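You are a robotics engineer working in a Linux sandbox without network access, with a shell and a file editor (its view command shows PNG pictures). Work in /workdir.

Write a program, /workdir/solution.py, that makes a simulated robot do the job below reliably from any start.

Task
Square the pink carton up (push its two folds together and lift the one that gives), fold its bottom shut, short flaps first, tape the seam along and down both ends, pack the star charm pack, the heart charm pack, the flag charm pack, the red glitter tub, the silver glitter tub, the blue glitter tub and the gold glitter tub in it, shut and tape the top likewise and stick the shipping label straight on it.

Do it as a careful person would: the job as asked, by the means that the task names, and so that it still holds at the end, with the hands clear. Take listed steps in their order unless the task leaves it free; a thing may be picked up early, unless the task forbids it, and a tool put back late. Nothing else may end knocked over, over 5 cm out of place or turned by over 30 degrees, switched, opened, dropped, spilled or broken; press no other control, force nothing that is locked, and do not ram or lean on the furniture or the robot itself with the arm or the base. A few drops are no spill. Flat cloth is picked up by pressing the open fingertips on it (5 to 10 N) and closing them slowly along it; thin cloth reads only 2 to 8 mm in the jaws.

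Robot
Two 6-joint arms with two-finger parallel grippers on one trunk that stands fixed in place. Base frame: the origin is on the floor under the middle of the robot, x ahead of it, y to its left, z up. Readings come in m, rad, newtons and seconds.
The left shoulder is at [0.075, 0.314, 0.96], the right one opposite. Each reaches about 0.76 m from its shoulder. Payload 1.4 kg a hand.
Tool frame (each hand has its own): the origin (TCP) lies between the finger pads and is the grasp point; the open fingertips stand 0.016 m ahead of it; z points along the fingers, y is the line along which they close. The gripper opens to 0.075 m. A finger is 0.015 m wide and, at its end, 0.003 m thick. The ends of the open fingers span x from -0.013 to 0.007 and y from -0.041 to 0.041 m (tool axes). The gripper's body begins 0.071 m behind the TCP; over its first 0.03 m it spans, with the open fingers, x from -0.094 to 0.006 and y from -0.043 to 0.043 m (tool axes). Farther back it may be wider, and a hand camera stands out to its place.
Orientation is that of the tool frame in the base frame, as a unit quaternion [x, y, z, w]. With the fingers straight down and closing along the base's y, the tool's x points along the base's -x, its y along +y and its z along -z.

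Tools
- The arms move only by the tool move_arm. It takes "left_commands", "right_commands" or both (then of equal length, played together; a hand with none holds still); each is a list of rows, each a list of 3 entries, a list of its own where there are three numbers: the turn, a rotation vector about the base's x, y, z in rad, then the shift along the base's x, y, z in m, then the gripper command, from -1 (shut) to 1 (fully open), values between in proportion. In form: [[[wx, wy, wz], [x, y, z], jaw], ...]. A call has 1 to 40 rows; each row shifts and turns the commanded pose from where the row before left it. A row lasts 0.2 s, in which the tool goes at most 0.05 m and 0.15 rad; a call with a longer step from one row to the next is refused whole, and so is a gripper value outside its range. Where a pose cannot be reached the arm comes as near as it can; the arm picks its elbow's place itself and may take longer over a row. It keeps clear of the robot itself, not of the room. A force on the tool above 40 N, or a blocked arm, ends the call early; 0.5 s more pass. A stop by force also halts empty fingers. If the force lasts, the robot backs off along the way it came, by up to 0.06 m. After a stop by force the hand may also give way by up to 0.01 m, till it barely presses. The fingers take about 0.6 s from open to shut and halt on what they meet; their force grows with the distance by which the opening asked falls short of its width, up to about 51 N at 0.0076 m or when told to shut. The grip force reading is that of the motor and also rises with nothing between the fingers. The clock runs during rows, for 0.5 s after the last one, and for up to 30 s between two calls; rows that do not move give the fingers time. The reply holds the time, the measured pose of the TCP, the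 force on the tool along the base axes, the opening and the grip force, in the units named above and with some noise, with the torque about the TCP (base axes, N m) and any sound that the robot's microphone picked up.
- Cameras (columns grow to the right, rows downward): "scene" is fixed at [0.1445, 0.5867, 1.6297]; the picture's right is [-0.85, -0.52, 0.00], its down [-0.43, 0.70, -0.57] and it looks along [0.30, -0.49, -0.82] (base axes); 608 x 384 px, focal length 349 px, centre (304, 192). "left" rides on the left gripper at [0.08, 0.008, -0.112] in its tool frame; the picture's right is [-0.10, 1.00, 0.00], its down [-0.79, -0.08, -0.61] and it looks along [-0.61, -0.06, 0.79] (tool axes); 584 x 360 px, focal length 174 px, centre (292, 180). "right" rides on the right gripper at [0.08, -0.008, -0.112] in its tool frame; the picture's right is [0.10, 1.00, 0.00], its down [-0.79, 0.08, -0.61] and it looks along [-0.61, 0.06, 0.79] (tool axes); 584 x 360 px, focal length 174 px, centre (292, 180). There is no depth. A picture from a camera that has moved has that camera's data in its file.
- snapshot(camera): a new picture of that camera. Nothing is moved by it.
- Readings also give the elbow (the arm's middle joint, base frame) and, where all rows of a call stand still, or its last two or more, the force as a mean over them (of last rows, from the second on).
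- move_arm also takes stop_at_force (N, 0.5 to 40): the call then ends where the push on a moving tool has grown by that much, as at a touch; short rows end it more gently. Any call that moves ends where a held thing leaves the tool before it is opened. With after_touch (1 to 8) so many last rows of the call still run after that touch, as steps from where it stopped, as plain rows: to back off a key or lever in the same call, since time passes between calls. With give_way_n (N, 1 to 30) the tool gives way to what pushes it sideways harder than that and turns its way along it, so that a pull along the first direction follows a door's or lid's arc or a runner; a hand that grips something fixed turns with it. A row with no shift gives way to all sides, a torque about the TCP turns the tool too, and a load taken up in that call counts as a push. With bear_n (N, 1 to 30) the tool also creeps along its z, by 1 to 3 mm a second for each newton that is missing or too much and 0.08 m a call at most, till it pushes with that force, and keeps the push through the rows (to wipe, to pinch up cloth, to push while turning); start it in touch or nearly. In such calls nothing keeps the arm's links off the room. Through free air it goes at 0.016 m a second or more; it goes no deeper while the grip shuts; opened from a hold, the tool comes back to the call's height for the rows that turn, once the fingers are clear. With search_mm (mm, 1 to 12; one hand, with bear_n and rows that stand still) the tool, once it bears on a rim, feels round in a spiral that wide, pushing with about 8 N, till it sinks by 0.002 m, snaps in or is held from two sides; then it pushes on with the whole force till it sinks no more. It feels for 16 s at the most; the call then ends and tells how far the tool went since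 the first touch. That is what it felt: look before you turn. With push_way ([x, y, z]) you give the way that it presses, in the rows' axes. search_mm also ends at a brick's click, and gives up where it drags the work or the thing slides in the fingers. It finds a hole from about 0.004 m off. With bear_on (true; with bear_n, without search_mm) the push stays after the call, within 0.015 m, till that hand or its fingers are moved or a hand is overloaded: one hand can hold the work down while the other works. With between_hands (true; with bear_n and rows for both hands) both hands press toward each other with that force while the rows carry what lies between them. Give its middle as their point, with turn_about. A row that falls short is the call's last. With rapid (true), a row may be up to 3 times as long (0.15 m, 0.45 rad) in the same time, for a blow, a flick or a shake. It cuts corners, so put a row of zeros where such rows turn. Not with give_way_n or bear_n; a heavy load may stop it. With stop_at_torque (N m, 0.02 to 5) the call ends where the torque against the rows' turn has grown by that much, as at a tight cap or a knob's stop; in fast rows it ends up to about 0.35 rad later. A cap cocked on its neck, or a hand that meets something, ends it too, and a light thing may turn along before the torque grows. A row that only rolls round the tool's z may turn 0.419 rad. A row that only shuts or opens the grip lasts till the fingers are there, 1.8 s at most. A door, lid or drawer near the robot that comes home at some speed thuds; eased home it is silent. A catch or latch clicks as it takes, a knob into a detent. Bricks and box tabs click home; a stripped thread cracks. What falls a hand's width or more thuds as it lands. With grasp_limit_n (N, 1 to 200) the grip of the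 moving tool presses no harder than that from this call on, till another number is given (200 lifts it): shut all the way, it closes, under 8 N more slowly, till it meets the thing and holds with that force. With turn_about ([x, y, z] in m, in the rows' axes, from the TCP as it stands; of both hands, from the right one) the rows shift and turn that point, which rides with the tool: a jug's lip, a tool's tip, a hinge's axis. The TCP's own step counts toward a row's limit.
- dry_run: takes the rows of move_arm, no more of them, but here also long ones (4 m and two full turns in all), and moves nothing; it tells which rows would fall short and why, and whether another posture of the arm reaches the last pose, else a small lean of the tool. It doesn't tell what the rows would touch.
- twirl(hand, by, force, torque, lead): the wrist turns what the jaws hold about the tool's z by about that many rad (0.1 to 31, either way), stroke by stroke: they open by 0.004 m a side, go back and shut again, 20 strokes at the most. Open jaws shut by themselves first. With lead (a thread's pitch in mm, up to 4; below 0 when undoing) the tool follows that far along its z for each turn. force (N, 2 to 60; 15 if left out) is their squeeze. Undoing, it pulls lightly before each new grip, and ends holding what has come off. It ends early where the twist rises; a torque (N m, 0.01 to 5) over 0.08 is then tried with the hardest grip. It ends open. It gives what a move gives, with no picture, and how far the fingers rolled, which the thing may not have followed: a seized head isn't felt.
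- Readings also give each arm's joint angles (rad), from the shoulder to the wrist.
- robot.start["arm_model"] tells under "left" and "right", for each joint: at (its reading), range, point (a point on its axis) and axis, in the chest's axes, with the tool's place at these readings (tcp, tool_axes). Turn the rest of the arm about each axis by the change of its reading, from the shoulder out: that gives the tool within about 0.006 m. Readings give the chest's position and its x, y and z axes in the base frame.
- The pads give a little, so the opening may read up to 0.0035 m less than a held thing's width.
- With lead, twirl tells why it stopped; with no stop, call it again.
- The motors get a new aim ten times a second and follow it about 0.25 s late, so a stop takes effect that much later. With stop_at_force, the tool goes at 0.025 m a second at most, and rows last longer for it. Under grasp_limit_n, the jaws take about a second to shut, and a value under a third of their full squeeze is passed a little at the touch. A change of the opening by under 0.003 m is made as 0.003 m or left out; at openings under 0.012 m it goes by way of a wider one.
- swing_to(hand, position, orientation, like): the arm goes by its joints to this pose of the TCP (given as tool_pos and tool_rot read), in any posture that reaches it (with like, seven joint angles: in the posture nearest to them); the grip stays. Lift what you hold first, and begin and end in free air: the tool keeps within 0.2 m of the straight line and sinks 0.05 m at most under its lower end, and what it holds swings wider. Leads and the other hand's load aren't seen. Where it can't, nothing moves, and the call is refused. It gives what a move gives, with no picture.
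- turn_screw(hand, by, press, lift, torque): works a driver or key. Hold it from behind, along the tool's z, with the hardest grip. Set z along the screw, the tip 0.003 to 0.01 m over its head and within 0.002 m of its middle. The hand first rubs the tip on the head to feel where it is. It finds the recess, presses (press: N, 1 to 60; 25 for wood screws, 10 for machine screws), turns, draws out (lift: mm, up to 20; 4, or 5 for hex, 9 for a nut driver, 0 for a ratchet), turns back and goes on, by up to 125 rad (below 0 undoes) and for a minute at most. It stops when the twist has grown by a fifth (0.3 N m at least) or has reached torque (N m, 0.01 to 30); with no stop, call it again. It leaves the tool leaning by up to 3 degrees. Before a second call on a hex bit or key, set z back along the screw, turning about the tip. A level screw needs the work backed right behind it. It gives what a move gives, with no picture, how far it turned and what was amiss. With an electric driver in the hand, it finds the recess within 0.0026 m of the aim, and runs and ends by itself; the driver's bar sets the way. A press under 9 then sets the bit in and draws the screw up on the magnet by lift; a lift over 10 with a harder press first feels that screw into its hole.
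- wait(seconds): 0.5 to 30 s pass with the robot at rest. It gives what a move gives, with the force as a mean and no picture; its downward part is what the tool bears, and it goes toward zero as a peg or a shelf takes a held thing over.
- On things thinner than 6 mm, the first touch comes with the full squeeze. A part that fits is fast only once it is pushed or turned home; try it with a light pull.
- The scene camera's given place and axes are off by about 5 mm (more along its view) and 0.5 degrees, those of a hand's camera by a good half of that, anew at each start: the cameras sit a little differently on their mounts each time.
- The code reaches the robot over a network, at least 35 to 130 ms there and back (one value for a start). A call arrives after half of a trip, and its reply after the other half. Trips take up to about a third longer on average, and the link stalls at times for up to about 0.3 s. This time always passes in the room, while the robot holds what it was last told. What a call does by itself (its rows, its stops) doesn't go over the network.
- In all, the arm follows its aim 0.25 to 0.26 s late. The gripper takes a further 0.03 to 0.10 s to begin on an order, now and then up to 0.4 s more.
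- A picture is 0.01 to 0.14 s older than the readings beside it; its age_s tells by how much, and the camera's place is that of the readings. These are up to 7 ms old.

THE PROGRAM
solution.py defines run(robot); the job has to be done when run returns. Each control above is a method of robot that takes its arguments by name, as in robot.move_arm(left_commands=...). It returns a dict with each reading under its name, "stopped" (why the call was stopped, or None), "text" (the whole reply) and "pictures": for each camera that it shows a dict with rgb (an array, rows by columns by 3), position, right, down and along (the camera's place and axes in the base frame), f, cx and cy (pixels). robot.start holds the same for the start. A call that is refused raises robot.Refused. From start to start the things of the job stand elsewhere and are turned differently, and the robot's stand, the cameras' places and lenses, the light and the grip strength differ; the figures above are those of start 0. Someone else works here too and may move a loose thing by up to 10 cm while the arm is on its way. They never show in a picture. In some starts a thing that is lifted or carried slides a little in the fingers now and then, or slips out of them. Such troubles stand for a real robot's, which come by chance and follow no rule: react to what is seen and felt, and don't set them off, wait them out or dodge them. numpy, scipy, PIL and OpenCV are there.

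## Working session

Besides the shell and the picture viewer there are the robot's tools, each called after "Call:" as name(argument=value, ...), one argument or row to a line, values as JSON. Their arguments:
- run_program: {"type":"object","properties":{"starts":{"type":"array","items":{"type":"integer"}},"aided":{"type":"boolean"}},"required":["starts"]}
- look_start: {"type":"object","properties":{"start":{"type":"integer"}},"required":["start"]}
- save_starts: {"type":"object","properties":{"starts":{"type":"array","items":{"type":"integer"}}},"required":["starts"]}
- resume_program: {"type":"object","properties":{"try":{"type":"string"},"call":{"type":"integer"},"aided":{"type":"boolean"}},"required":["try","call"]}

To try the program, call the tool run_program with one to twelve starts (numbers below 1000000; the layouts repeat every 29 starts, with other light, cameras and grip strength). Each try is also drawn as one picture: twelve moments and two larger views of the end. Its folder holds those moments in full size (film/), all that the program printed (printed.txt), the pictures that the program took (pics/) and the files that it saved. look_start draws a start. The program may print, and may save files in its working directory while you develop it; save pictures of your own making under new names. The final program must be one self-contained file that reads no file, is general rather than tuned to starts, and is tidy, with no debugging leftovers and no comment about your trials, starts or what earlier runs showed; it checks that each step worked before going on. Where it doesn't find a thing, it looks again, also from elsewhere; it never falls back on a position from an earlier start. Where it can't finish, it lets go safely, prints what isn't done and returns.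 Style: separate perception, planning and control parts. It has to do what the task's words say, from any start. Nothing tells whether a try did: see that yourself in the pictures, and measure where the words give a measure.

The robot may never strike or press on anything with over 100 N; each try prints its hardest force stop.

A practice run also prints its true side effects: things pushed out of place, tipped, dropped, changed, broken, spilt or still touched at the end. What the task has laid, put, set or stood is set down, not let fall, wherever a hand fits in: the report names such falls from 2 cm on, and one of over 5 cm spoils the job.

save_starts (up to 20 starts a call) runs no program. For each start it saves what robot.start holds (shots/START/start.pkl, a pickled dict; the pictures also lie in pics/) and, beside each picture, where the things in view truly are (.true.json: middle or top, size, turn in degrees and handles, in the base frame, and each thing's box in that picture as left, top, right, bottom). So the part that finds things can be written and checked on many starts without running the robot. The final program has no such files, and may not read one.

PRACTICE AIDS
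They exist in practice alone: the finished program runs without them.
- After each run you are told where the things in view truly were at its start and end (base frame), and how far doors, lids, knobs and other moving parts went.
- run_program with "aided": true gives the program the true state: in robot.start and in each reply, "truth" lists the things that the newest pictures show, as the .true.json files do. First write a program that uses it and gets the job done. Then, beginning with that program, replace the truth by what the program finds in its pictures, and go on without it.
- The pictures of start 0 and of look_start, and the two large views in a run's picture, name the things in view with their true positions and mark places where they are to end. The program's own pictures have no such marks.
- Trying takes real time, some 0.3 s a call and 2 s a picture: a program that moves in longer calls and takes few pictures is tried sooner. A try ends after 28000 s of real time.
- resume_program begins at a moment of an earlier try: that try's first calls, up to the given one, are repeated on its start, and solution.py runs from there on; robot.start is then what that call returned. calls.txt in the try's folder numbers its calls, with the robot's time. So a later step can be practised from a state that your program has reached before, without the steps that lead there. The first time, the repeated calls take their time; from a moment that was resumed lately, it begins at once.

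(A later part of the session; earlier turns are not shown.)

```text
truly, parts that move: pink carton left bottom flap turns from 90 (shut) to 0 (open) degrees: 0 at the start, 0 to 132.7 on the way, 86.9 at the end; pink carton front bottom flap turns from 90 (shut) to 0 (open) degrees: 0 at the start, -4.1 to 90.3 on the way, 52.4 at the end; pink carton back bottom flap turns from 90 (shut) to 0 (open) degrees: 0 at the start, -40.3 to 90.3 on the way, 46.4 at the end; pink carton left wall turns from 90 (shut) to 0 (open) degrees: 2 at the start, 2 to 135.1 on the way, 90.2 at the end; pink carton right bottom flap turns from 90 (shut) to 0 (open) degrees: -0 at the start, -0 to 135.9 on the way, 87.4 at the end; pink carton right wall turns from 90 (shut) to 0 (open) degrees: 2 at the start, 2 to 135.1 on the way, 90.2 at the end; pink carton back wall turns from 90 (shut) to 0 (open) degrees: 178 at the start, 45 to 178 on the way, 89.8 at the end; pink carton left top flap turns from 90 (shut) to 0 (open) degrees: 0 at the start, 0 to 1 on the way, 0.9 at the end
                                                                                                                                                                                                                                                                                                                                                                                                                                                                                                                                                                                                                                                                                                                                                                                                                                                                                                                                                                                                                                                                                                                                                                                                                                                                                                                                                              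                                                                                                                                                                                                                                                                                                                                                                                                                                                                                                                                                                                                                                                                                                                                                                                                                                                                                                                                                                                                                                                                                                                                                                                                                                    .

start 14: the program ran to its end; ended at 463 s after 403 calls; force stops 0; side effects: none; picture: runs/058_start14/film.png
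truly, at the start (base frame, m): pink carton middle [0.548, -0.272, 0.742], turned -103.0 degrees; star charm pack middle [0.614, 0.131, 0.753], turned 144.0 degrees; pink carton inside top [0.504, -0.262, 0.818], turned -103.0 degrees; heart charm pack middle [0.412, 0.081, 0.753], turned 31.0 degrees; flag charm pack middle [0.522, 0.068, 0.753], turned 42.0 degrees; red glitter tub middle [0.423, -0.049, 0.758], turned -1.0 degrees; silver glitter tub middle [0.614, -0.095, 0.758], turned -108.0 degrees; blue glitter tub middle [0.614, 0.002, 0.758], turned -165.0 degrees; gold glitter tub middle [0.497, -0.023, 0.758], turned 2.0 degrees; shipping label middle [0.695, 0.023, 0.815], turned -92.0 degrees; pink carton left bottom flap middle [0.473, -0.218, 0.748], turned to 0.0 degrees (shut 90.0, open 0.0); pink carton front bottom flap middle [0.461, -0.252, 0.742], turned to 0.0 degrees (shut 90.0, open 0.0); pink carton back bottom flap middle [0.426, -0.397, 0.751], turned to 0.0 degrees (shut 90.0, open 0.0); pink carton left wall middle [0.556, -0.238, 0.748], turned to 2.0 degrees (shut 90.0, open 0.0); pink carton right bottom flap middle [0.422, -0.433, 0.744], turned to -0.0 degrees (shut 90.0, open 0.0); pink carton back wall middle [0.513, -0.418, 0.751], turned to 178.0 degrees (shut 90.0, open 0.0)
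truly, at the end (base frame, m): pink carton middle [0.549, -0.078, 0.866], turned 154.0 degrees; heart charm pack middle [0.412, 0.081, 0.753], turned 31.0 degrees; flag charm pack middle [0.488, 0.108, 0.753], turned 42.0 degrees; red glitter tub middle [0.399, 0.17, 0.758], turned 14.0 degrees; silver glitter tub middle [0.425, 0.244, 0.758], turned -108.0 degrees; gold glitter tub middle [0.605, 0.218, 0.758], turned 2.0 degrees; shipping label middle [0.695, 0.023, 0.815], turned -92.0 degrees; pink carton back wall middle [0.486, -0.218, 0.866], turned to 87.7 degrees (shut 90.0, open 0.0); pink carton back bottom flap middle [0.498, -0.194, 0.944], turned to 44.5 degrees (shut 90.0, open 0.0); pink carton back top flap middle [0.486, -0.217, 0.778], turned to 1.6 degrees (shut 90.0, open 0.0); pink carton right bottom flap middle [0.452, -0.114, 0.914], turned to 88.7 degrees (shut 90.0, open 0.0); ball of twine middle [0.5, 0.2, 0.775], turned 40.0 degrees; pink carton right wall middle [0.417, -0.098, 0.866], turned to 92.3 degrees (shut 90.0, open 0.0); pink carton left bottom flap middle [0.583, -0.182, 0.914], turned to 88.5 degrees (shut 90.0, open 0.0); pink carton right top flap middle [0.417, -0.098, 0.782], turned to -0.0 degrees (shut 90.0, open 0.0); pink carton front bottom flap middle [0.535, -0.105, 0.941], turned to 52.1 degrees (shut 90.0, open 0.0)
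truly, parts that move: pink carton left bottom flap turns from 90 (shut) to 0 (open) degrees: 0 at the start, 0 to 130 on the way, 88.5 at the end; pink carton front bottom flap turns from 90 (shut) to 0 (open) degrees: 0 at the start, -4.5 to 90.3 on the way, 52.1 at the end; pink carton back bottom flap turns from 90 (shut) to 0 (open) degrees: 0 at the start, -39.3 to 90.3 on the way, 44.5 at the end; pink carton left wall turns from 90 (shut) to 0 (open) degrees: 2 at the start, 2 to 135.1 on the way, 92.3 at the end; pink carton right bottom flap turns from 90 (shut) to 0 (open) degrees: -0 at the start, -0 to 140.9 on the way, 88.7 at the end; pink carton back wall turns from 90 (shut) to 0 (open) degrees: 178 at the start, 45 to 178 on the way, 87.7 at the end; pink carton right wall turns from 90 (shut) to 0 (open) degrees: 2 at the start, 2 to 135.1 on the way, 92.3 at the end; pink carton left top flap turns from 90 (shut) to 0 (open) degrees: 0 at the start, 0 to 0.2 on the way, 0.2 at the end
                                                                                                                                                                                                                                                                                                                                                                                                                                                                                                                                                                                                                                                                                                                                                                                                                                                                                                                                                                                                                                                                                                                                                                                                                                                                                                                                                                                                                                   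                                                                                                                                                                                                                                                                                                                                                                                                                                                                                                                                                                                                                                                                                                                                                                                                                                                                                                                                                                                                                                                                                                                                                               .

start 16: the program ran to its end; ended at 478 s after 451 calls; force stops 0; side effects: none; picture: runs/058_start16/film.png
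truly, at the start (base frame, m): star charm pack middle [0.421, 0.033, 0.753], turned -179.0 degrees; pink carton inside top [0.508, -0.203, 0.818], turned -99.0 degrees; heart charm pack middle [0.615, 0.204, 0.753], turned -4.0 degrees; flag charm pack middle [0.5, 0.006, 0.753], turned -88.0 degrees; red glitter tub middle [0.381, -0.108, 0.758], turned -30.0 degrees; silver glitter tub middle [0.569, 0.091, 0.758], turned -70.0 degrees; blue glitter tub middle [0.37, 0.151, 0.758], turned 50.0 degrees; gold glitter tub middle [0.609, -0.001, 0.758], turned 19.0 degrees; shipping label middle [0.684, 0.074, 0.815], turned -95.0 degrees; ball of twine middle [0.5, 0.3, 0.775], turned 40.0 degrees; pink carton left bottom flap middle [0.474, -0.162, 0.748], turned to 0.0 degrees (shut 90.0, open 0.0); pink carton front bottom flap middle [0.464, -0.196, 0.742], turned to 0.0 degrees (shut 90.0, open 0.0); pink carton back bottom flap middle [0.44, -0.344, 0.751], turned to 0.0 degrees (shut 90.0, open 0.0); pink carton right bottom flap middle [0.439, -0.379, 0.744], turned to -0.0 degrees (shut 90.0, open 0.0); pink carton left wall middle [0.558, -0.176, 0.748], turned to 2.0 degrees (shut 90.0, open 0.0); pink carton back wall middle [0.528, -0.358, 0.751], turned to 178.0 degrees (shut 90.0, open 0.0)
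truly, at the end (base frame, m): pink carton middle [0.52, -0.063, 0.866], turned 142.0 degrees; pink carton inside top [0.473, -0.124, 0.911], turned 142.0 degrees; heart charm pack middle [0.615, 0.204, 0.753], turned -4.0 degrees; red glitter tub middle [0.43, 0.235, 0.758], turned -60.0 degrees; blue glitter tub middle [0.37, 0.151, 0.758], turned 50.0 degrees; gold glitter tub middle [0.416, 0.165, 0.758], turned 18.0 degrees; shipping label middle [0.684, 0.074, 0.815], turned -95.0 degrees; pink carton back wall middle [0.426, -0.185, 0.866], turned to 90.2 degrees (shut 90.0, open 0.0); pink carton back bottom flap middle [0.444, -0.161, 0.94], turned to 52.8 degrees (shut 90.0, open 0.0); ball of twine middle [0.5, 0.3, 0.775], turned 40.0 degrees; pink carton back top flap middle [0.426, -0.184, 0.778], turned to 1.0 degrees (shut 90.0, open 0.0); pink carton left bottom flap middle [0.531, -0.169, 0.915], turned to 87.2 degrees (shut 90.0, open 0.0); blue tape gun middle [0.434, -0.682, 0.769], turned 31.0 degrees; pink carton right bottom flap middle [0.415, -0.079, 0.915], turned to 87.3 degrees (shut 90.0, open 0.0); pink carton left wall middle [0.561, -0.192, 0.866], turned to 89.8 degrees (shut 90.0, open 0.0); pink carton right wall middle [0.384, -0.056, 0.866], turned to 89.8 degrees (shut 90.0, open 0.0)
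truly, parts that move: pink carton left bottom flap turns from 90 (shut) to 0 (open) degrees: 0 at the start, 0 to 132.3 on the way, 87.2 at the end; pink carton front bottom flap turns from 90 (shut) to 0 (open) degrees: 0 at the start, -4.7 to 90.3 on the way, 52.4 at the end; pink carton back bottom flap turns from 90 (shut) to 0 (open) degrees: 0 at the start, -40.5 to 90.3 on the way, 52.8 at the end; pink carton right bottom flap turns from 90 (shut) to 0 (open) degrees: -0 at the start, -0 to 142.6 on the way, 87.3 at the end; pink carton left wall turns from 90 (shut) to 0 (open) degrees: 2 at the start, 2 to 135.1 on the way, 89.8 at the end; pink carton back wall turns from 90 (shut) to 0 (open) degrees: 178 at the start, 45 to 178 on the way, 90.2 at the end; pink carton right wall turns from 90 (shut) to 0 (open) degrees: 2 at the start, 2 to 135.1 on the way, 89.8 at the end; pink carton back top flap turns from 90 (shut) to 0 (open) degrees: 0 at the start, -1 to 4.7 on the way, 1 at the end
                                                                                                                                                                                                                                                                                                                                                                                                                                                                                                                                                                                                                                                                                                                                                                                                                                                                                                                                                                                                                                                                                                                                                                                                                                                                                                                                                                                                                                  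                                                                                                                                                                                                                                                                                                                                                                                                                                                                                                                                                                                                                                                                                                                                                                                                                                                                                                                                                                                                                                                                                                                                                                .

start 18: the program ran to its end; ended at 165 s after 135 calls; force stops 3, the hardest at 44 N; side effects: none; picture: runs/058_start18/film.png
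truly, at the start (base frame, m): pink carton middle [0.405, -0.112, 0.742], turned -87.0 degrees; star charm pack middle [0.525, 0.22, 0.753], turned -68.0 degrees; pink carton inside top [0.36, -0.115, 0.818], turned -87.0 degrees; heart charm pack middle [0.604, 0.268, 0.753], turned -3.0 degrees; flag charm pack middle [0.523, 0.114, 0.753], turned -113.0 degrees; red glitter tub middle [0.372, 0.06, 0.758], turned -109.0 degrees; silver glitter tub middle [0.337, 0.155, 0.758], turned -97.0 degrees; blue glitter tub middle [0.434, 0.19, 0.758], turned 41.0 degrees; gold glitter tub middle [0.445, 0.117, 0.758], turned -51.0 degrees; shipping label middle [0.642, 0.135, 0.815], turned -107.0 degrees; pink carton left bottom flap middle [0.318, -0.082, 0.748], turned to 0.0 degrees (shut 90.0, open 0.0); pink carton front bottom flap middle [0.316, -0.117, 0.742], turned to 0.0 degrees (shut 90.0, open 0.0); pink carton left wall middle [0.403, -0.077, 0.748], turned to 2.0 degrees (shut 90.0, open 0.0); pink carton left top flap middle [0.487, -0.072, 0.748], turned to 0.0 degrees (shut 90.0, open 0.0); pink carton back bottom flap middle [0.325, -0.267, 0.751], turned to 0.0 degrees (shut 90.0, open 0.0); pink carton front top flap middle [0.493, -0.107, 0.742], turned to 0.0 degrees (shut 90.0, open 0.0)
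truly, at the end (base frame, m): pink carton middle [0.411, -0.093, 0.742], turned -79.0 degrees; star charm pack middle [0.525, 0.22, 0.753], turned -68.0 degrees; pink carton inside top [0.367, -0.101, 0.818], turned -79.0 degrees; heart charm pack middle [0.604, 0.268, 0.753], turned -3.0 degrees; flag charm pack middle [0.523, 0.114, 0.753], turned -113.0 degrees; red glitter tub middle [0.455, 0.274, 0.758], turned -110.0 degrees; silver glitter tub middle [0.337, 0.155, 0.758], turned -97.0 degrees; blue glitter tub middle [0.434, 0.19, 0.758], turned 41.0 degrees; gold glitter tub middle [0.445, 0.117, 0.758], turned -51.0 degrees; shipping label middle [0.642, 0.135, 0.815], turned -107.0 degrees; ball of twine middle [0.45, 0.4, 0.775], turned 40.0 degrees; pink carton right bottom flap middle [0.361, -0.29, 0.753], turned to 0.1 degrees (shut 90.0, open 0.0); pink carton back bottom flap middle [0.351, -0.255, 0.769], turned to 0.0 degrees (shut 90.0, open 0.0); pink carton back wall middle [0.438, -0.239, 0.769], turned to 171.2 degrees (shut 90.0, open 0.0); blue tape gun middle [0.504, -0.517, 0.769], turned 2.0 degrees; pink carton back top flap middle [0.525, -0.222, 0.769], turned to 0.0 degrees (shut 90.0, open 0.0)
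truly, parts that move: pink carton left bottom flap turns from 90 (shut) to 0 (open) degrees: 0 at the start, 0 to 0 on the way, 0 at the end; pink carton front bottom flap turns from 90 (shut) to 0 (open) degrees: 0 at the start, 0 to 0.7 on the way, 0.7 at the end; pink carton left wall turns from 90 (shut) to 0 (open) degrees: 2 at the start, 2 to 49.8 on the way, 8.8 at the end; pink carton left top flap turns from 90 (shut) to 0 (open) degrees: 0 at the start, 0 to 0 on the way, 0 at the end; pink carton back bottom flap turns from 90 (shut) to 0 (open) degrees: 0 at the start, 0 to 0 on the way, 0 at the end; pink carton front top flap turns from 90 (shut) to 0 (open) degrees: 0 at the start, 0 to 0 on the way, 0 at the end; pink carton back wall turns from 90 (shut) to 0 (open) degrees: 178 at the start, 130.2 to 178 on the way, 171.2 at the end; pink carton back top flap turns from 90 (shut) to 0 (open) degrees: 0 at the start, 0 to 0 on the way, 0 at the end
                                                                                                                                                                                                                                                                                                                                                                                                                                                                                                                                                                                                                                                                                                                                                                                                                                                                                                                                                                                                                                                                                                                                                                                                                                                                                                                                                                                                                                                                         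                                                                                                                                                                                                                                                                                                                                                                                                                                                                                                                                                                                                                                                                                                                                                                                                                                                                                                                                                                                                                                                                                                                         .

start 22: the program ran to its end; ended at 547 s after 464 calls; force stops 0; side effects: none; picture: runs/058_start22/film.png
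truly, at the start (base frame, m): star charm pack middle [0.5, 0.099, 0.753], turned -115.0 degrees; pink carton inside top [0.453, -0.149, 0.818], turned -90.0 degrees; heart charm pack middle [0.431, 0.231, 0.753], turned 111.0 degrees; flag charm pack middle [0.583, 0.143, 0.753], turned -34.0 degrees; red glitter tub middle [0.352, 0.003, 0.758], turned 163.0 degrees; silver glitter tub middle [0.547, 0.015, 0.758], turned -81.0 degrees; blue glitter tub middle [0.429, 0.012, 0.758], turned -101.0 degrees; gold glitter tub middle [0.4, 0.141, 0.758], turned 147.0 degrees; shipping label middle [0.667, 0.192, 0.815], turned -96.0 degrees; pink carton left bottom flap middle [0.413, -0.114, 0.748], turned to 0.0 degrees (shut 90.0, open 0.0); pink carton front bottom flap middle [0.408, -0.149, 0.742], turned to 0.0 degrees (shut 90.0, open 0.0); pink carton left wall middle [0.497, -0.114, 0.748], turned to 2.0 degrees (shut 90.0, open 0.0); pink carton back bottom flap middle [0.408, -0.299, 0.751], turned to 0.0 degrees (shut 90.0, open 0.0); ball of twine middle [0.5, 0.35, 0.775], turned 40.0 degrees; pink carton back wall middle [0.497, -0.299, 0.751], turned to 178.0 degrees (shut 90.0, open 0.0); pink carton left top flap middle [0.582, -0.115, 0.748], turned to 0.0 degrees (shut 90.0, open 0.0)
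truly, at the end (base frame, m): pink carton middle [0.477, 0.078, 0.866], turned 154.0 degrees; pink carton inside top [0.443, 0.01, 0.911], turned 154.0 degrees; red glitter tub middle [0.395, 0.383, 0.758], turned 118.0 degrees; silver glitter tub middle [0.537, 0.231, 0.758], turned -81.0 degrees; blue glitter tub middle [0.415, 0.307, 0.758], turned -57.0 degrees; shipping label middle [0.667, 0.192, 0.815], turned -96.0 degrees; ball of twine middle [0.5, 0.35, 0.775], turned 40.0 degrees; pink carton right wall middle [0.34, 0.06, 0.866], turned to 88.0 degrees (shut 90.0, open 0.0); pink carton right bottom flap middle [0.374, 0.042, 0.914], turned to 88.6 degrees (shut 90.0, open 0.0); pink carton back wall middle [0.404, -0.057, 0.866], turned to 92.0 degrees (shut 90.0, open 0.0); pink carton front bottom flap middle [0.463, 0.051, 0.941], turned to 52.2 degrees (shut 90.0, open 0.0); pink carton back bottom flap middle [0.418, -0.03, 0.94], turned to 52.6 degrees (shut 90.0, open 0.0); pink carton right top flap middle [0.34, 0.061, 0.782], turned to 0.1 degrees (shut 90.0, open 0.0); pen pot middle [0.49, -0.745, 0.789], turned 0.0 degrees; pink carton back top flap middle [0.404, -0.057, 0.778], turned to 0.0 degrees (shut 90.0, open 0.0); pink carton front top flap middle [0.476, 0.077, 0.778], turned to 1.6 degrees (shut 90.0, open 0.0)
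truly, parts that move: pink carton left bottom flap turns from 90 (shut) to 0 (open) degrees: 0 at the start, 0 to 129.5 on the way, 88.5 at the end; pink carton front bottom flap turns from 90 (shut) to 0 (open) degrees: 0 at the start, -3.3 to 90.3 on the way, 52.2 at the end; pink carton left wall turns from 90 (shut) to 0 (open) degrees: 2 at the start, 2 to 135.1 on the way, 88 at the end; pink carton back bottom flap turns from 90 (shut) to 0 (open) degrees: 0 at the start, -39.5 to 90.3 on the way, 52.6 at the end; pink carton back wall turns from 90 (shut) to 0 (open) degrees: 178 at the start, 45 to 178 on the way, 92 at the end; pink carton left top flap turns from 90 (shut) to 0 (open) degrees: 0 at the start, 0 to 0 on the way, 0 at the end; pink carton back top flap turns from 90 (shut) to 0 (open) degrees: 0 at the start, 0 to 1.4 on the way, 0 at the end; pink carton front top flap turns from 90 (shut) to 0 (open) degrees: 0 at the start, 0 to 1.6 on the way, 1.6 at the end
                                                                                                                                                                                                                                                                                                                                                                                                                                                                                                                                                                                                                                                                                                                                                                                                                                                                                                                                                                                                                                                                                                                                                                                                                                                                                                                                                                                                                                                   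                                                                                                                                                                                                                                                                                                                                                                                                                                                                                                                                                                                                                                                                                                                                                                                                                                                                                                                                                                                                                                                                                                                                               .

start 24: the program ran to its end; ended at 163 s after 108 calls; force stops 0; side effects: none; picture: runs/058_start24/film.png
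truly, at the start (base frame, m): pink carton middle [0.503, -0.235, 0.742], turned -92.0 degrees; star charm pack middle [0.467, -0.068, 0.753], turned 126.0 degrees; pink carton inside top [0.459, -0.233, 0.818], turned -92.0 degrees; heart charm pack middle [0.664, 0.197, 0.753], turned -180.0 degrees; flag charm pack middle [0.689, -0.104, 0.753], turned -167.0 degrees; red glitter tub middle [0.474, 0.106, 0.758], turned 125.0 degrees; silver glitter tub middle [0.51, 0.004, 0.758], turned 83.0 degrees; blue glitter tub middle [0.566, 0.092, 0.758], turned 156.0 degrees; gold glitter tub middle [0.618, 0.008, 0.758], turned -111.0 degrees; shipping label middle [0.723, 0.02, 0.815], turned -90.0 degrees; pink carton left bottom flap middle [0.419, -0.197, 0.748], turned to 0.0 degrees (shut 90.0, open 0.0); pink carton front bottom flap middle [0.414, -0.232, 0.742], turned to 0.0 degrees (shut 90.0, open 0.0); pink carton left wall middle [0.504, -0.2, 0.748], turned to 2.0 degrees (shut 90.0, open 0.0); ball of twine middle [0.55, 0.25, 0.775], turned 40.0 degrees; pink carton back bottom flap middle [0.409, -0.382, 0.751], turned to 0.0 degrees (shut 90.0, open 0.0); pink carton left top flap middle [0.589, -0.203, 0.748], turned to 0.0 degrees (shut 90.0, open 0.0)
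truly, at the end (base frame, m): pink carton middle [0.503, -0.235, 0.742], turned -92.0 degrees; star charm pack middle [0.442, 0.217, 0.753], turned 126.0 degrees; pink carton inside top [0.459, -0.233, 0.818], turned -92.0 degrees; heart charm pack middle [0.664, 0.197, 0.753], turned -180.0 degrees; flag charm pack middle [0.689, -0.104, 0.753], turned -167.0 degrees; red glitter tub middle [0.474, 0.106, 0.758], turned 125.0 degrees; silver glitter tub middle [0.518, 0.167, 0.758], turned 38.0 degrees; blue glitter tub middle [0.566, 0.092, 0.758], turned 156.0 degrees; gold glitter tub middle [0.618, 0.008, 0.758], turned -111.0 degrees; shipping label middle [0.723, 0.02, 0.815], turned -90.0 degrees; pink carton back bottom flap middle [0.409, -0.382, 0.751], turned to 0.0 degrees (shut 90.0, open 0.0); pink carton back wall middle [0.498, -0.385, 0.751], turned to 178.0 degrees (shut 90.0, open 0.0); pink carton right wall middle [0.497, -0.42, 0.744], turned to 2.0 degrees (shut 90.0, open 0.0); pink carton front bottom flap middle [0.414, -0.232, 0.742], turned to 0.0 degrees (shut 90.0, open 0.0); pink carton left bottom flap middle [0.419, -0.197, 0.748], turned to 0.0 degrees (shut 90.0, open 0.0); ball of twine middle [0.55, 0.25, 0.775], turned 40.0 degrees
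truly, parts that move: pink carton left bottom flap turns from 90 (shut) to 0 (open) degrees: 0 at the start, 0 to 0 on the way, 0 at the end; pink carton front bottom flap turns from 90 (shut) to 0 (open) degrees: 0 at the start, 0 to 0 on the way, 0 at the end; pink carton left wall turns from 90 (shut) to 0 (open) degrees: 2 at the start, 2 to 2 on the way, 2 at the end; pink carton back bottom flap turns from 90 (shut) to 0 (open) degrees: 0 at the start, 0 to 0 on the way, 0 at the end; pink carton left top flap turns from 90 (shut) to 0 (open) degrees: 0 at the start, 0 to 0 on the way, 0 at the end; pink carton back wall turns from 90 (shut) to 0 (open) degrees: 178 at the start, 178 to 178 on the way, 178 at the end; pink carton right wall turns from 90 (shut) to 0 (open) degrees: 2 at the start, 2 to 2 on the way, 2 at the end; pink carton front top flap turns from 90 (shut) to 0 (open) degrees: 0 at the start, 0 to 0 on the way, 0 at the end
                                                                                                                                                                                                                                                                                                                                                                                                                                                                                                                                                                                                                                                                                                                                                                                                                                                                                                                                                                                                                                                                                                                                                                                                                                                                                                                                                                                                                                                                                         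                                                                                                                                                                                                                                                                                                                                                                                                                                                                                                                                                                                                                                                                                                                                                                                                                                                                                                                                                                                                                                                                                                         .

start 25: the program ran to its end; ended at 570 s after 505 calls; force stops 1, the hardest at 42 N; side effects: none; picture: runs/058_start25/film.png
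truly, at the start (base frame, m): pink carton middle [0.431, -0.277, 0.742], turned -97.0 degrees; star charm pack middle [0.44, -0.007, 0.753], turned -46.0 degrees; pink carton inside top [0.387, -0.272, 0.818], turned -97.0 degrees; heart charm pack middle [0.531, -0.028, 0.753], turned -96.0 degrees; flag charm pack middle [0.546, 0.127, 0.753], turned -65.0 degrees; red glitter tub middle [0.283, -0.03, 0.758], turned 168.0 degrees; silver glitter tub middle [0.288, -0.095, 0.758], turned 83.0 degrees; blue glitter tub middle [0.366, 0.085, 0.758], turned -90.0 degrees; gold glitter tub middle [0.424, 0.148, 0.758], turned 89.0 degrees; shipping label middle [0.614, -0.031, 0.815], turned -88.0 degrees; pink carton left bottom flap middle [0.351, -0.232, 0.748], turned to 0.0 degrees (shut 90.0, open 0.0); pink carton front bottom flap middle [0.343, -0.266, 0.742], turned to 0.0 degrees (shut 90.0, open 0.0); pink carton left wall middle [0.435, -0.242, 0.748], turned to 2.0 degrees (shut 90.0, open 0.0); ball of twine middle [0.4, 0.25, 0.775], turned 40.0 degrees; pink carton back bottom flap middle [0.324, -0.415, 0.751], turned to 0.0 degrees (shut 90.0, open 0.0); pink carton left top flap middle [0.52, -0.253, 0.748], turned to 0.0 degrees (shut 90.0, open 0.0)
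truly, at the end (base frame, m): pink carton middle [0.505, -0.066, 0.866], turned 124.0 degrees; pink carton inside top [0.442, -0.109, 0.911], turned 124.0 degrees; silver glitter tub middle [0.347, 0.156, 0.758], turned 83.0 degrees; blue glitter tub middle [0.366, 0.085, 0.758], turned -90.0 degrees; shipping label middle [0.614, -0.031, 0.815], turned -88.0 degrees; ball of twine middle [0.4, 0.25, 0.775], turned 40.0 degrees; pink carton back wall middle [0.378, -0.152, 0.866], turned to 90.1 degrees (shut 90.0, open 0.0); pink carton back bottom flap middle [0.403, -0.135, 0.94], turned to 52.6 degrees (shut 90.0, open 0.0); pink carton left bottom flap middle [0.483, -0.17, 0.915], turned to 87.2 degrees (shut 90.0, open 0.0); pink carton left wall middle [0.504, -0.202, 0.866], turned to 89.9 degrees (shut 90.0, open 0.0); pink carton back top flap middle [0.379, -0.151, 0.778], turned to 2.9 degrees (shut 90.0, open 0.0); pink carton left top flap middle [0.504, -0.201, 0.782], turned to 1.4 degrees (shut 90.0, open 0.0); blue tape gun middle [0.374, -0.718, 0.769], turned 15.0 degrees; pink carton front bottom flap middle [0.48, -0.083, 0.94], turned to 52.6 degrees (shut 90.0, open 0.0); pink carton right bottom flap middle [0.4, -0.048, 0.915], turned to 87.2 degrees (shut 90.0, open 0.0); carton leaflet middle [0.685, -0.322, 0.887], turned -91.0 degrees
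truly, parts that move: pink carton left bottom flap turns from 90 (shut) to 0 (open) degrees: 0 at the start, 0 to 130.3 on the way, 87.2 at the end; pink carton front bottom flap turns from 90 (shut) to 0 (open) degrees: 0 at the start, -8.4 to 90.3 on the way, 52.6 at the end; pink carton left wall turns from 90 (shut) to 0 (open) degrees: 2 at the start, 2 to 135 on the way, 89.9 at the end; pink carton back bottom flap turns from 90 (shut) to 0 (open) degrees: 0 at the start, -40.2 to 90.3 on the way, 52.6 at the end; pink carton left top flap turns from 90 (shut) to 0 (open) degrees: 0 at the start, 0 to 1.4 on the way, 1.4 at the end; pink carton right bottom flap turns from 90 (shut) to 0 (open) degrees: -0 at the start, -0 to 137.3 on the way, 87.2 at the end; pink carton back wall turns from 90 (shut) to 0 (open) degrees: 178 at the start, 45 to 178 on the way, 90.1 at the end; pink carton right wall turns from 90 (shut) to 0 (open) degrees: 2 at the start, 2 to 135 on the way, 89.9 at the end
                                                                                                                                                                                                                                                                                                                                                                                                                                                                                                                                                                                                                                                                                                                                                                                                                                                                                                                                                                                                                                                                                                                                                                                                                                                                                                                                                                                                                                     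                                                                                                                                                                                                                                                                                                                                                                                                                                                                                                                                                                                                                                                                                                                                                                                                                                                                                                                                                                                                                                                                                                                                                             .

start 27: the program ran to its end; ended at 436 s after 357 calls; force stops 0; side effects: none; picture: runs/058_start27/film.png
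truly, at the start (base frame, m): star charm pack middle [0.483, 0.03, 0.753], turned 96.0 degrees; pink carton inside top [0.465, -0.171, 0.818], turned -90.0 degrees; heart charm pack middle [0.469, 0.144, 0.753], turned 110.0 degrees; flag charm pack middle [0.659, 0.079, 0.753], turned 159.0 degrees; red glitter tub middle [0.645, -0.007, 0.758], turned -132.0 degrees; silver glitter tub middle [0.675, 0.244, 0.758], turned 34.0 degrees; blue glitter tub middle [0.447, 0.24, 0.758], turned 79.0 degrees; gold glitter tub middle [0.575, 0.103, 0.758], turned 99.0 degrees; shipping label middle [0.745, 0.026, 0.815], turned -80.0 degrees; pink carton left bottom flap middle [0.425, -0.136, 0.748], turned to 0.0 degrees (shut 90.0, open 0.0); pink carton front bottom flap middle [0.421, -0.171, 0.742], turned to 0.0 degrees (shut 90.0, open 0.0); pink carton left wall middle [0.51, -0.135, 0.748], turned to 2.0 degrees (shut 90.0, open 0.0); pink carton back bottom flap middle [0.422, -0.321, 0.751], turned to 0.0 degrees (shut 90.0, open 0.0); ball of twine middle [0.55, 0.3, 0.775], turned 40.0 degrees; pink carton left top flap middle [0.595, -0.135, 0.748], turned to 0.0 degrees (shut 90.0, open 0.0); pink carton right bottom flap middle [0.426, -0.356, 0.744], turned to -0.0 degrees (shut 90.0, open 0.0)
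truly, at the end (base frame, m): pink carton middle [0.545, -0.069, 0.866], turned 150.0 degrees; star charm pack middle [0.575, 0.186, 0.753], turned 96.0 degrees; heart charm pack middle [0.469, 0.144, 0.753], turned 110.0 degrees; red glitter tub middle [0.647, -0.003, 0.758], turned -133.0 degrees; silver glitter tub middle [0.675, 0.244, 0.758], turned 34.0 degrees; blue glitter tub middle [0.447, 0.24, 0.758], turned 79.0 degrees; shipping label middle [0.745, 0.026, 0.815], turned -80.0 degrees; pink carton back wall middle [0.464, -0.199, 0.866], turned to 91.9 degrees (shut 90.0, open 0.0); pink carton back bottom flap middle [0.477, -0.177, 0.945], turned to 42.6 degrees (shut 90.0, open 0.0); pink carton back top flap middle [0.465, -0.198, 0.778], turned to 1.7 degrees (shut 90.0, open 0.0); ball of twine middle [0.55, 0.3, 0.775], turned 40.0 degrees; pink carton right bottom flap middle [0.44, -0.098, 0.914], turned to 88.2 degrees (shut 90.0, open 0.0); pink carton left bottom flap middle [0.569, -0.17, 0.914], turned to 88.5 degrees (shut 90.0, open 0.0); pink carton right wall middle [0.408, -0.078, 0.866], turned to 88.1 degrees (shut 90.0, open 0.0); pink carton left wall middle [0.601, -0.19, 0.866], turned to 88.1 degrees (shut 90.0, open 0.0); pink carton front bottom flap middle [0.53, -0.095, 0.941], turned to 52.2 degrees (shut 90.0, open 0.0)
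truly, parts that move: pink carton left bottom flap turns from 90 (shut) to 0 (open) degrees: 0 at the start, 0 to 130.4 on the way, 88.5 at the end; pink carton front bottom flap turns from 90 (shut) to 0 (open) degrees: 0 at the start, -4.7 to 90.3 on the way, 52.2 at the end; pink carton left wall turns from 90 (shut) to 0 (open) degrees: 2 at the start, 2 to 135.1 on the way, 88.1 at the end; pink carton back bottom flap turns from 90 (shut) to 0 (open) degrees: 0 at the start, -39.7 to 86.2 on the way, 42.6 at the end; pink carton left top flap turns from 90 (shut) to 0 (open) degrees: 0 at the start, 0 to 0.4 on the way, 0.3 at the end; pink carton right bottom flap turns from 90 (shut) to 0 (open) degrees: -0 at the start, -0 to 142.4 on the way, 88.2 at the end; pink carton right wall turns from 90 (shut) to 0 (open) degrees: 2 at the start, 2 to 135.1 on the way, 88.1 at the end; pink carton back wall turns from 90 (shut) to 0 (open) degrees: 178 at the start, 45 to 178 on the way, 91.9 at the end
                                                                                                                                                                                                                                                                                                                                                                                                                                                                                                                                                                                                                                                                                                                                                                                                                                                                                                                                                                                                                                                                                                                                                                                                                                                                                                                                                                                                                                 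                                                                                                                                                                                                                                                                                                                                                                                                                                                                                                                                                                                                                                                                                                                                                                                                                                                                                                                                                                                                                                                                                                                                                                 .

start 28: the program ran to its end; ended at 202 s after 151 calls; force stops 3, the hardest at 57 N; side effects: none; picture: runs/058_start28/film.png
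truly, at the start (base frame, m): pink carton middle [0.4, -0.202, 0.742], turned -73.0 degrees; star charm pack middle [0.546, 0.03, 0.753], turned 164.0 degrees; pink carton inside top [0.358, -0.215, 0.818], turned -73.0 degrees; heart charm pack middle [0.442, 0.123, 0.753], turned -30.0 degrees; flag charm pack middle [0.542, 0.15, 0.753], turned 55.0 degrees; red glitter tub middle [0.354, 0.061, 0.758], turned -40.0 degrees; silver glitter tub middle [0.341, 0.167, 0.758], turned -77.0 degrees; blue glitter tub middle [0.359, -0.011, 0.758], turned 20.0 degrees; gold glitter tub middle [0.463, 0.045, 0.758], turned 47.0 degrees; shipping label middle [0.634, 0.146, 0.815], turned -87.0 degrees; pink carton left wall middle [0.39, -0.169, 0.748], turned to 2.0 degrees (shut 90.0, open 0.0); pink carton left bottom flap middle [0.309, -0.194, 0.748], turned to 0.0 degrees (shut 90.0, open 0.0); pink carton front bottom flap middle [0.316, -0.229, 0.742], turned to 0.0 degrees (shut 90.0, open 0.0); pink carton left top flap middle [0.471, -0.143, 0.748], turned to 0.0 degrees (shut 90.0, open 0.0); pink carton front top flap middle [0.485, -0.176, 0.742], turned to 0.0 degrees (shut 90.0, open 0.0); pink carton back wall middle [0.445, -0.345, 0.751], turned to 178.0 degrees (shut 90.0, open 0.0)
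truly, at the end (base frame, m): pink carton middle [0.4, -0.202, 0.742], turned -73.0 degrees; star charm pack middle [0.563, 0.26, 0.753], turned -166.0 degrees; pink carton inside top [0.358, -0.215, 0.818], turned -73.0 degrees; heart charm pack middle [0.442, 0.123, 0.753], turned -30.0 degrees; flag charm pack middle [0.542, 0.15, 0.753], turned 55.0 degrees; red glitter tub middle [0.354, 0.061, 0.758], turned -40.0 degrees; silver glitter tub middle [0.341, 0.167, 0.758], turned -77.0 degrees; blue glitter tub middle [0.483, 0.201, 0.758], turned 20.0 degrees; gold glitter tub middle [0.463, 0.045, 0.758], turned 47.0 degrees; shipping label middle [0.634, 0.146, 0.815], turned -87.0 degrees; pink carton back bottom flap middle [0.36, -0.372, 0.751], turned to 0.0 degrees (shut 90.0, open 0.0); pink carton right bottom flap middle [0.375, -0.404, 0.744], turned to -0.0 degrees (shut 90.0, open 0.0); pink carton back wall middle [0.445, -0.345, 0.751], turned to 178.0 degrees (shut 90.0, open 0.0); ball of twine middle [0.45, 0.3, 0.775], turned 40.0 degrees; pink carton front bottom flap middle [0.316, -0.229, 0.742], turned to 0.0 degrees (shut 90.0, open 0.0); pink carton left bottom flap middle [0.309, -0.194, 0.748], turned to 0.0 degrees (shut 90.0, open 0.0)
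truly, parts that move: pink carton left wall turns from 90 (shut) to 0 (open) degrees: 2 at the start, 2 to 2 on the way, 2 at the end; pink carton left bottom flap turns from 90 (shut) to 0 (open) degrees: 0 at the start, 0 to 0 on the way, 0 at the end; pink carton front bottom flap turns from 90 (shut) to 0 (open) degrees: 0 at the start, 0 to 0 on the way, 0 at the end; pink carton left top flap turns from 90 (shut) to 0 (open) degrees: 0 at the start, 0 to 0 on the way, 0 at the end; pink carton front top flap turns from 90 (shut) to 0 (open) degrees: 0 at the start, 0 to 0 on the way, 0 at the end; pink carton back wall turns from 90 (shut) to 0 (open) degrees: 178 at the start, 178 to 178 on the way, 178 at the end; pink carton back bottom flap turns from 90 (shut) to 0 (open) degrees: 0 at the start, 0 to 0 on the way, 0 at the end; pink carton right bottom flap turns from 90 (shut) to 0 (open) degrees: -0 at the start, -0 to -0 on the way, -0 at the end
                                                                                                                                                                                                                                                                                                                                                                                                                                                                                                                                                                                                                                                                                                                                                                                                                                                                                                                                                                                                                                                                                                                                                                                                                                                                                                                                                                                                                                                                              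                                                                                                                                                                                                                                                                                                                                                                                                                                                                                                                                                                                                                                                                                                                                                                                                                                                                                                                                                                                                                                                                                                                    .
```

```bash
cd /workdir; cat > tr.sh <<'E'
#!/bin/bash
# troubles of a batch
for d in runs/$1_start*; do echo "--- ${d#runs/} last: $(grep '^== ' $d/printed.txt | tail -1)"; grep -h '^## TROUBLE\|^Traceback\|Error' $d/printed.txt | sed 's/^## TROUBLE //; s/the arm was stopped/STOP/' | tr -d "'" | cut -c1-${2:-190}; done
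E
chmod +x tr.sh; ./tr.sh 058
```

```text
--- 058_start10 last: == 4 square the carton up: t=216.8 call 172
call 120 t=172 square the carton up: STOP: stopped in row 2 (right hand): the force on the tool passed its limit at 40 N (the readings are fro [square:45, move:130, play:153]
call 423 t=466 tape the bottom: the tape doesnt lie along the seam and down the wall [tape:104, expect:18]
call 447 t=492 tape the bottom: the right hand cant reach where it has to go [tape:87, prepare:53, go:19, travel:196, expect:18]
call 483 t=529 tape the bottom: the right hand cant reach where it has to go [tape:87, prepare:53, go:19, travel:196, expect:18]
--- 058_start14 last: == 4 square the carton up: t=218.3 call 176
call 351 t=396 tape the bottom: the tape gun is not where it was seen [tape:87, prepare:52, take_for_taping:214, carry_to:259, take:195]
call 361 t=406 tape the bottom: the carton is not seen as it should be [recover:68, carton_anew:76, carton:64, expect:18]
call 400 t=458 tape the bottom: the tape gun is not where it was seen [tape:87, prepare:52, take_for_taping:214, carry_to:259, take:195]
--- 058_start16 last: == 4 square the carton up: t=193.9 call 161
call 352 t=365 tape the bottom: the tape doesnt take [tape:90, start:69]
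call 425 t=444 tape the bottom: the tape doesnt take [tape:90, start:69]
call 448 t=472 tape the bottom: the right hand cant reach where it has to go [tape:87, prepare:52, take_for_taping:214, carry_to:259, take:186]
--- 058_start18 last: == 3 make room: t=105.0 call 62
call 85 t=121 square the carton up: STOP: stopped in row 4 (right hand): the force on the tool passed its limit at 43 N (the readings are fro [square:52, move:130, play:153]
call 107 t=140 square the carton up: STOP: stopped in row 5 (left hand): the force on the tool passed its limit at 40 N (the readings are from [square:40, move:130, play:153]
call 129 t=159 square the carton up: STOP: stopped in row 5 (left hand): the force on the tool passed its limit at 44 N (the readings are from [square:40, move:130, play:153]
--- 058_start2 last: == 24 put the gun back: t=1531.2 call 1355
call 138 t=194 square the carton up: STOP: stopped in row 5 (right hand): the force on the tool passed its limit at 44 N (the readings are fro [square:56, move:130, play:153]
call 318 t=382 tape the bottom: the carton is not seen as it should be [tape:87, prepare:55, carton:64, expect:18]
call 446 t=513 tape the bottom: the tape doesnt lie along the seam and down the wall [tape:104, expect:18]
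call 885 t=1075 pack 7 of the goods: STOP: stopped in row 9 (left hand): the held thing left the tool; the commanded pose is now the measured  [pack:53, <genexpr>:53, bring:41, shift:138, se
call 986 t=1190 start the tops first long flap: the long flap did not go in over the short ones [start_long_flap:154, expect:18]
call 1215 t=1392 tape the top: the tape doesnt lie along the seam and down the wall [tape:104, expect:18]
call 1382 t=1554 stick the label on: the label has stayed on its feeder [stick:46]
call 1397 t=1569 stick the label on: the label cant be reached [stick:39, peel:25, expect:18]
call 1436 t=1600 stick the label on: the label has stayed on its feeder [stick:46]
--- 058_start22 last: == 4 square the carton up: t=256.0 call 195
call 120 t=179 make room: the left hand missed the red glitter tub [make_room:52, make_room:165, clear:149, <genexpr>:149, put_by:143]
call 395 t=469 tape the bottom: the tape gun is not where it was seen [tape:87, prepare:52, take_for_taping:215, take:195]
call 456 t=530 tape the bottom: the tape doesnt take [tape:90, start:69]
call 459 t=540 tape the bottom: STOP: stopped in row 23 (right hand): the held thing left the tool; the commanded pose is now the measure [recover:66, let_go:61, put:243, go:19, travel:202]
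--- 058_start24 last: == 2 lay the gun aside: t=85.5 call 46
call 87 t=136 make room: the goods stay in the way [make_room:52, make_room:165, expect:18]
call 96 t=146 make room: the goods stay in the way [make_room:52, make_room:165, expect:18]
call 105 t=156 make room: the goods stay in the way [make_room:52, make_room:165, expect:18]
--- 058_start25 last: == 4 square the carton up: t=221.4 call 167
call 153 t=207 square the carton up: STOP: stopped in row 5 (right hand): the force on the tool passed its limit at 42 N (the readings are fro [square:56, move:130, play:153]
call 358 t=404 tape the bottom: the tape doesnt take [tape:90, start:69]
call 424 t=472 tape the bottom: the tape doesnt take [tape:90, start:69]
call 495 t=547 tape the bottom: the tape doesnt take [tape:90, start:69]
--- 058_start27 last: == 4 square the carton up: t=138.8 call 101
call 276 t=327 tape the bottom: the tape gun is not where it was seen [tape:87, prepare:52, take_for_taping:214, carry_to:259, take:195]
call 315 t=379 tape the bottom: the tape gun is not where it was seen [tape:87, prepare:52, take_for_taping:214, carry_to:259, take:195]
call 354 t=431 tape the bottom: the tape gun is not where it was seen [tape:87, prepare:52, take_for_taping:214, carry_to:259, take:195]
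--- 058_start28 last: == 3 make room: t=144.8 call 92
call 101 t=153 square the carton up: STOP: stopped in row 5 (left hand): the force on the tool passed its limit at 57 N (the readings are from [square:40, move:130, play:153]
call 123 t=174 square the carton up: STOP: stopped in row 5 (left hand): the force on the tool passed its limit at 48 N (the readings are from [square:40, move:130, play:153]
call 145 t=195 square the carton up: STOP: stopped in row 5 (left hand): the force on the tool passed its limit at 40 N (the readings are from [square:40, move:130, play:153]
--- 058_start4 last: == 4 square the carton up: t=187.9 call 154
call 140 t=174 square the carton up: STOP: stopped in row 5 (right hand): the force on the tool passed its limit at 46 N (the readings are fro [square:56, move:130, play:153]
call 435 t=437 tape the bottom: the tape doesnt lie along the seam and down the wall [tape:104, expect:18]
call 555 t=542 tape the bottom: the tape doesnt lie along the seam and down the wall [tape:104, expect:18]
call 579 t=566 tape the bottom: the right hand cant reach where it has to go [tape:87, prepare:53, go:19, travel:196, expect:18]
--- 058_start7 last: == 4 square the carton up: t=215.0 call 169
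call 155 t=201 square the carton up: STOP: stopped in row 5 (right hand): the force on the tool passed its limit at 46 N (the readings are fro [square:56, move:130, play:153]
call 250 t=310 start the bottoms first long flap: the carton is not seen as it should be [start_long_flap:136, spread:128, carton:64, expect:18]
call 338 t=383 fold the bottoms long flaps: the carton is not seen as it should be [fold_long_flaps:173, carton:64, expect:18]
call 426 t=458 tape the bottom: the tape doesnt take [tape:90, start:69]
call 492 t=527 tape the bottom: the tape doesnt take [tape:90, start:69]
call 592 t=625 tape the bottom: STOP: left hand out of reach, approached as far as the arm can [tape:92, go_on:40, <lambda>:92, steady:75, move:130]
call 594 t=626 tape the bottom: STOP: right hand out of reach, approached as far as the arm can [tape:93, roll:26, go_on:40, <lambda>:26, press:18]
call 596 t=627 tape the bottom: STOP: stopped in row 1 (left hand): the arm was blocked (arm near the other arm); the commanded pose is n [tape:93, roll:26, go_on:40, <lambda>:26, press:18]
call 598 t=628 tape the bottom: STOP: right hand out of reach, approached as far as the arm can [tape:93, roll:26, go_on:40, <lambda>:26, press:18]
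call 600 t=629 tape the bottom: STOP: stopped in row 1 (left hand): the arm was blocked (arm near the other arm); the commanded pose is n [tape:93, roll:26, go_on:40, <lambda>:26, press:18]
```

```bash
cd /workdir; cat > seg.sh <<'E'
#!/bin/bash
# seg.sh RUN_startS 'pattern' [width] : log lines matching
grep -h -- "$2" runs/$1/printed.txt | sed 's/ [lrfb][bt]f=\(90\|89\|88\)//g; s/ [lrb]w=[0-9]*//g' | cut -c1-${3:-150}
E
chmod +x seg.sh; for s in 28 18; do echo "-- $s"; ./seg.sh 058_start$s 'square:\|slide:' | head -14; done; for s in 10 2; do echo "-- $s"; ./seg.sh 058_start$s 'square:' | head -14 | tail -13; done
```

```text
-- 28
[146] square:36 l(548,258,828) e(0,0,-5) F(3,-1,-2) w0 r(299,-419,981) e(-1,1,1) F(-1,0,1) w50 |
[151] square:39 l(369,-69,772) e(-3,1,0) F(0,-2,2) w0 r(469,-454,787) e(-1,0,2) F(-1,1,1) w50 | C(400,-202,742) y-73 t0
## TROUBLE call 101 t=153 square the carton up: the arm was stopped: stopped in row 5 (left hand): the force on the tool passed its limit at 57 N (the
[153] square:40 l(371,-71,755) e(0,0,0) F(-3,3,3) w0 r(471,-453,764) e(0,0,0) F(0,-1,1) w50 | C(400,-202,742) y-73 t0
[167] square:36 l(345,-144,958) e(-3,1,0) F(-3,6,-1) w0 r(347,-403,958) e(0,-2,1) F(-2,2,-1) w50 |
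[172] square:39 l(371,-70,773) e(-1,2,0) F(-1,0,3) w0 r(471,-455,787) e(-1,1,2) F(-3,1,2) w50 | C(400,-202,742) y-73 t0
## TROUBLE call 123 t=174 square the carton up: the arm was stopped: stopped in row 5 (left hand): the force on the tool passed its limit at 48 N (the
[174] square:40 l(370,-72,754) e(0,0,0) F(-4,6,10) w0 r(472,-455,764) e(0,0,0) F(2,-2,4) w50 | C(400,-202,742) y-73 t0
[188] square:36 l(341,-144,959) e(-5,1,0) F(-1,2,0) w0 r(346,-402,959) e(0,-1,0) F(-2,3,-2) w50 |
[193] square:39 l(370,-72,774) e(-2,0,2) F(0,-1,2) w0 r(469,-452,785) e(-3,4,1) F(-5,2,1) w50 | C(400,-202,742) y-73 t0
## TROUBLE call 145 t=195 square the carton up: the arm was stopped: stopped in row 5 (left hand): the force on the tool passed its limit at 40 N (the
[195] square:40 l(370,-72,755) e(0,0,0) F(-1,2,4) w0 r(471,-454,765) e(0,0,0) F(6,-3,-2) w50 | C(400,-202,742) y-73 t0
TROUBLE square the carton up : the arm was stopped: stopped in row 5 (left hand): the force on the tool passed its limit at 40 N (the readings are fro
-- 18
[106] square:36 l(449,277,829) e(1,0,-4) F(-1,0,-2) w0 r(299,-419,980) e(-1,1,0) F(0,0,0) w50 | C(405,-112,742) y-87 t0
[110] square:39 l(406,24,773) e(-1,1,0) F(1,0,2) w0 r(410,-378,789) e(-1,1,2) F(-1,0,2) w50 | C(405,-112,742) y-87 t0
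[112] square:40 l(403,23,750) e(-3,0,5) F(-13,19,25) w0 r(411,-378,767) e(-1,1,8) F(-2,-7,17) w50 | C(405,-112,742) y-87 t0
[113] square:44 l(404,23,751) e(1,0,1) F(-2,6,14) w0 r(410,-371,766) e(0,-17,-1) F(-3,-15,18) w50 | C(405,-112,742) y-87 t0
[114] square:45 l(403,23,750) e(0,0,0) F(-9,16,16) w0 r(408,-371,765) e(-2,-16,-2) F(-3,-17,17) w50 | C(405,-112,742) y-87 t0
[115] square:49 l(400,18,750) e(-3,-5,0) F(-1,14,7) w0 r(410,-355,769) e(-1,17,5) F(-1,-8,1) w50 | C(400,-102,742) y-86 t0
[116] square:52 l(399,16,750) e(-4,-6,0) F(-5,15,5) w0 r(410,-354,792) e(-1,15,1) F(1,-14,-1) w50 | C(400,-104,742) y-86 t0
[118] square:52 l(400,17,751) e(-3,-6,0) F(0,5,7) w0 r(415,-346,830) e(5,5,-5) F(1,-8,-1) w50 | C(401,-104,751) y-85 t5
[119] square:52 l(408,22,751) e(5,-1,1) F(-2,9,12) w0 r(419,-301,874) e(10,-15,-9) F(2,-16,10) w50 | C(405,-98,742) y-86 t0
## TROUBLE call 85 t=121 square the carton up: the arm was stopped: stopped in row 4 (right hand): the force on the tool passed its limit at 43 N (the
[121] square:52 l(408,23,751) e(-1,1,-1) F(-2,4,6) w0 r(451,-286,881) e(0,0,0) F(-3,-5,5) w50 | C(405,-97,742) y-86 t0
[134] square:36 l(346,-34,969) e(-5,1,-1) F(-4,3,-1) w0 r(350,-293,971) e(-1,-2,1) F(2,-1,2) w50 |
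[138] square:39 l(395,46,772) e(0,2,0) F(0,-1,2) w0 r(449,-355,789) e(-1,0,2) F(0,1,2) w50 | C(411,-93,742) y-80 t0
## TROUBLE call 107 t=140 square the carton up: the arm was stopped: stopped in row 5 (left hand): the force on the tool passed its limit at 40 N (the
-- 10
[168] square:39 l(503,-1,772) e(0,-1,0) F(0,0,2) w0 r(480,-400,787) e(-1,1,1) F(-1,0,2) w50 | C(525,-135,742) y-90 t0
[169] square:40 l(502,-2,752) e(-1,-2,8) F(-9,12,19) w0 r(480,-401,768) e(-1,1,9) F(0,-7,14) w49 | C(525,-135,742) y-90 t0
[171] square:44 l(502,-2,753) e(0,0,1) F(-2,8,17) w0 r(480,-395,768) e(-1,-17,0) F(-2,-13,13) w50 | C(525,-135,742) y-90 t0
## TROUBLE call 120 t=172 square the carton up: the arm was stopped: stopped in row 2 (right hand): the force on the tool passed its limit at 40 N (th
[172] square:45 l(502,-1,754) e(-1,0,0) F(-2,4,5) w0 r(480,-387,770) e(-1,2,1) F(-2,2,1) w50 | C(527,-125,742) y-91 t0
[187] square:36 l(451,-70,958) e(0,1,-1) F(-6,4,-2) w0 r(452,-330,958) e(1,-2,-1) F(-5,2,-2) w50 |
[192] square:39 l(503,13,771) e(-4,1,-1) F(2,0,2) w0 r(478,-388,790) e(-2,1,4) F(0,-1,1) w50 | C(527,-125,742) y-91 t0
[194] square:40 l(505,12,752) e(-2,0,7) F(-10,13,18) w0 r(479,-388,768) e(-1,1,9) F(-2,-7,16) w49 | C(527,-125,742) y-91 t0
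[195] square:44 l(505,12,753) e(1,0,1) F(-3,5,14) w0 r(479,-382,767) e(-1,-17,0) F(-4,-13,13) w50 | C(527,-125,742) y-91 t0
[196] square:45 l(504,11,753) e(-1,-1,1) F(-2,12,14) w0 r(480,-358,769) e(0,7,1) F(-3,-2,3) w50 | C(529,-107,742) y-92 t0
[197] square:49 l(503,10,752) e(-1,-1,-1) F(-3,20,13) w0 r(483,-355,768) e(2,2,-1) F(2,-20,3) w51 | C(529,-107,742) y-92 t0
[199] square:52 l(503,10,752) e(0,-1,-1) F(-1,20,11) w0 r(488,-353,790) e(7,1,-4) F(1,-18,-1) w51 | C(531,-107,742) y-91 t0
[200] square:52 l(504,10,753) e(0,-1,0) F(-2,13,9) w0 r(490,-340,832) e(8,-5,-6) F(1,-9,1) w50 | C(531,-107,742) y-91 t0
-- 2
[175] square:39 l(427,-51,773) e(-1,0,0) F(-2,0,2) w0 r(406,-451,789) e(-2,1,3) F(-1,1,2) w50 | C(425,-185,742) y-90 t0
[176] square:40 l(426,-52,750) e(-2,-1,6) F(-9,13,19) w0 r(409,-451,768) e(0,1,9) F(-3,-2,15) w50 | C(425,-185,742) y-90 t0
[178] square:44 l(426,-53,751) e(0,-1,1) F(-3,6,14) w0 r(409,-444,768) e(0,-15,0) F(-2,-12,13) w50 | C(425,-185,742) y-90 t0
[179] square:45 l(425,-53,751) e(-1,-1,1) F(-6,13,14) w0 r(408,-424,769) e(0,5,1) F(1,-6,0) w50 | C(425,-172,742) y-90 t0
[181] square:49 l(425,-54,750) e(-1,0,-1) F(-1,19,13) w0 r(409,-422,767) e(0,1,-2) F(1,-19,3) w51 | C(425,-172,742) y-90 t0
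[182] square:52 l(426,-54,751) e(0,-1,0) F(0,18,12) w0 r(414,-421,789) e(5,-1,-6) F(2,-18,0) w51 | C(426,-173,742) y-89 t0
[183] square:52 l(426,-55,751) e(0,-1,0) F(0,10,12) w0 r(416,-408,832) e(7,-5,-7) F(0,-10,1) w50 | C(427,-173,742) y-89 t0
[185] square:52 l(426,-55,752) e(1,-2,1) F(1,6,12) w0 r(413,-341,880) e(1,-4,-6) F(3,-6,0) w50 | C(429,-174,746) y-91 t2
[187] square:52 l(426,-55,752) e(1,-2,0) F(-4,8,13) w0 r(412,-267,889) e(-2,5,5) F(3,-4,3) w50 | C(427,-175,743) y-92 t1
[188] square:52 l(426,-55,752) e(1,-2,1) F(-3,8,10) w0 r(414,-248,885) e(0,1,0) F(3,-5,3) w50 | C(427,-187,745) y-91 t2
[189] square:53 r(413,-235,876) e(-1,-5,-6) F(3,-5,2) w50 | C(427,-200,749) y-91 t4
[191] square:55 l(431,24,830) e(5,-3,-1) F(4,-2,-1) w0 | C(427,-196,742) y-91 t0
## TROUBLE call 138 t=194 square the carton up: the arm was stopped: stopped in row 5 (right hand): the force on the tool passed its limit at 44 N (th
```

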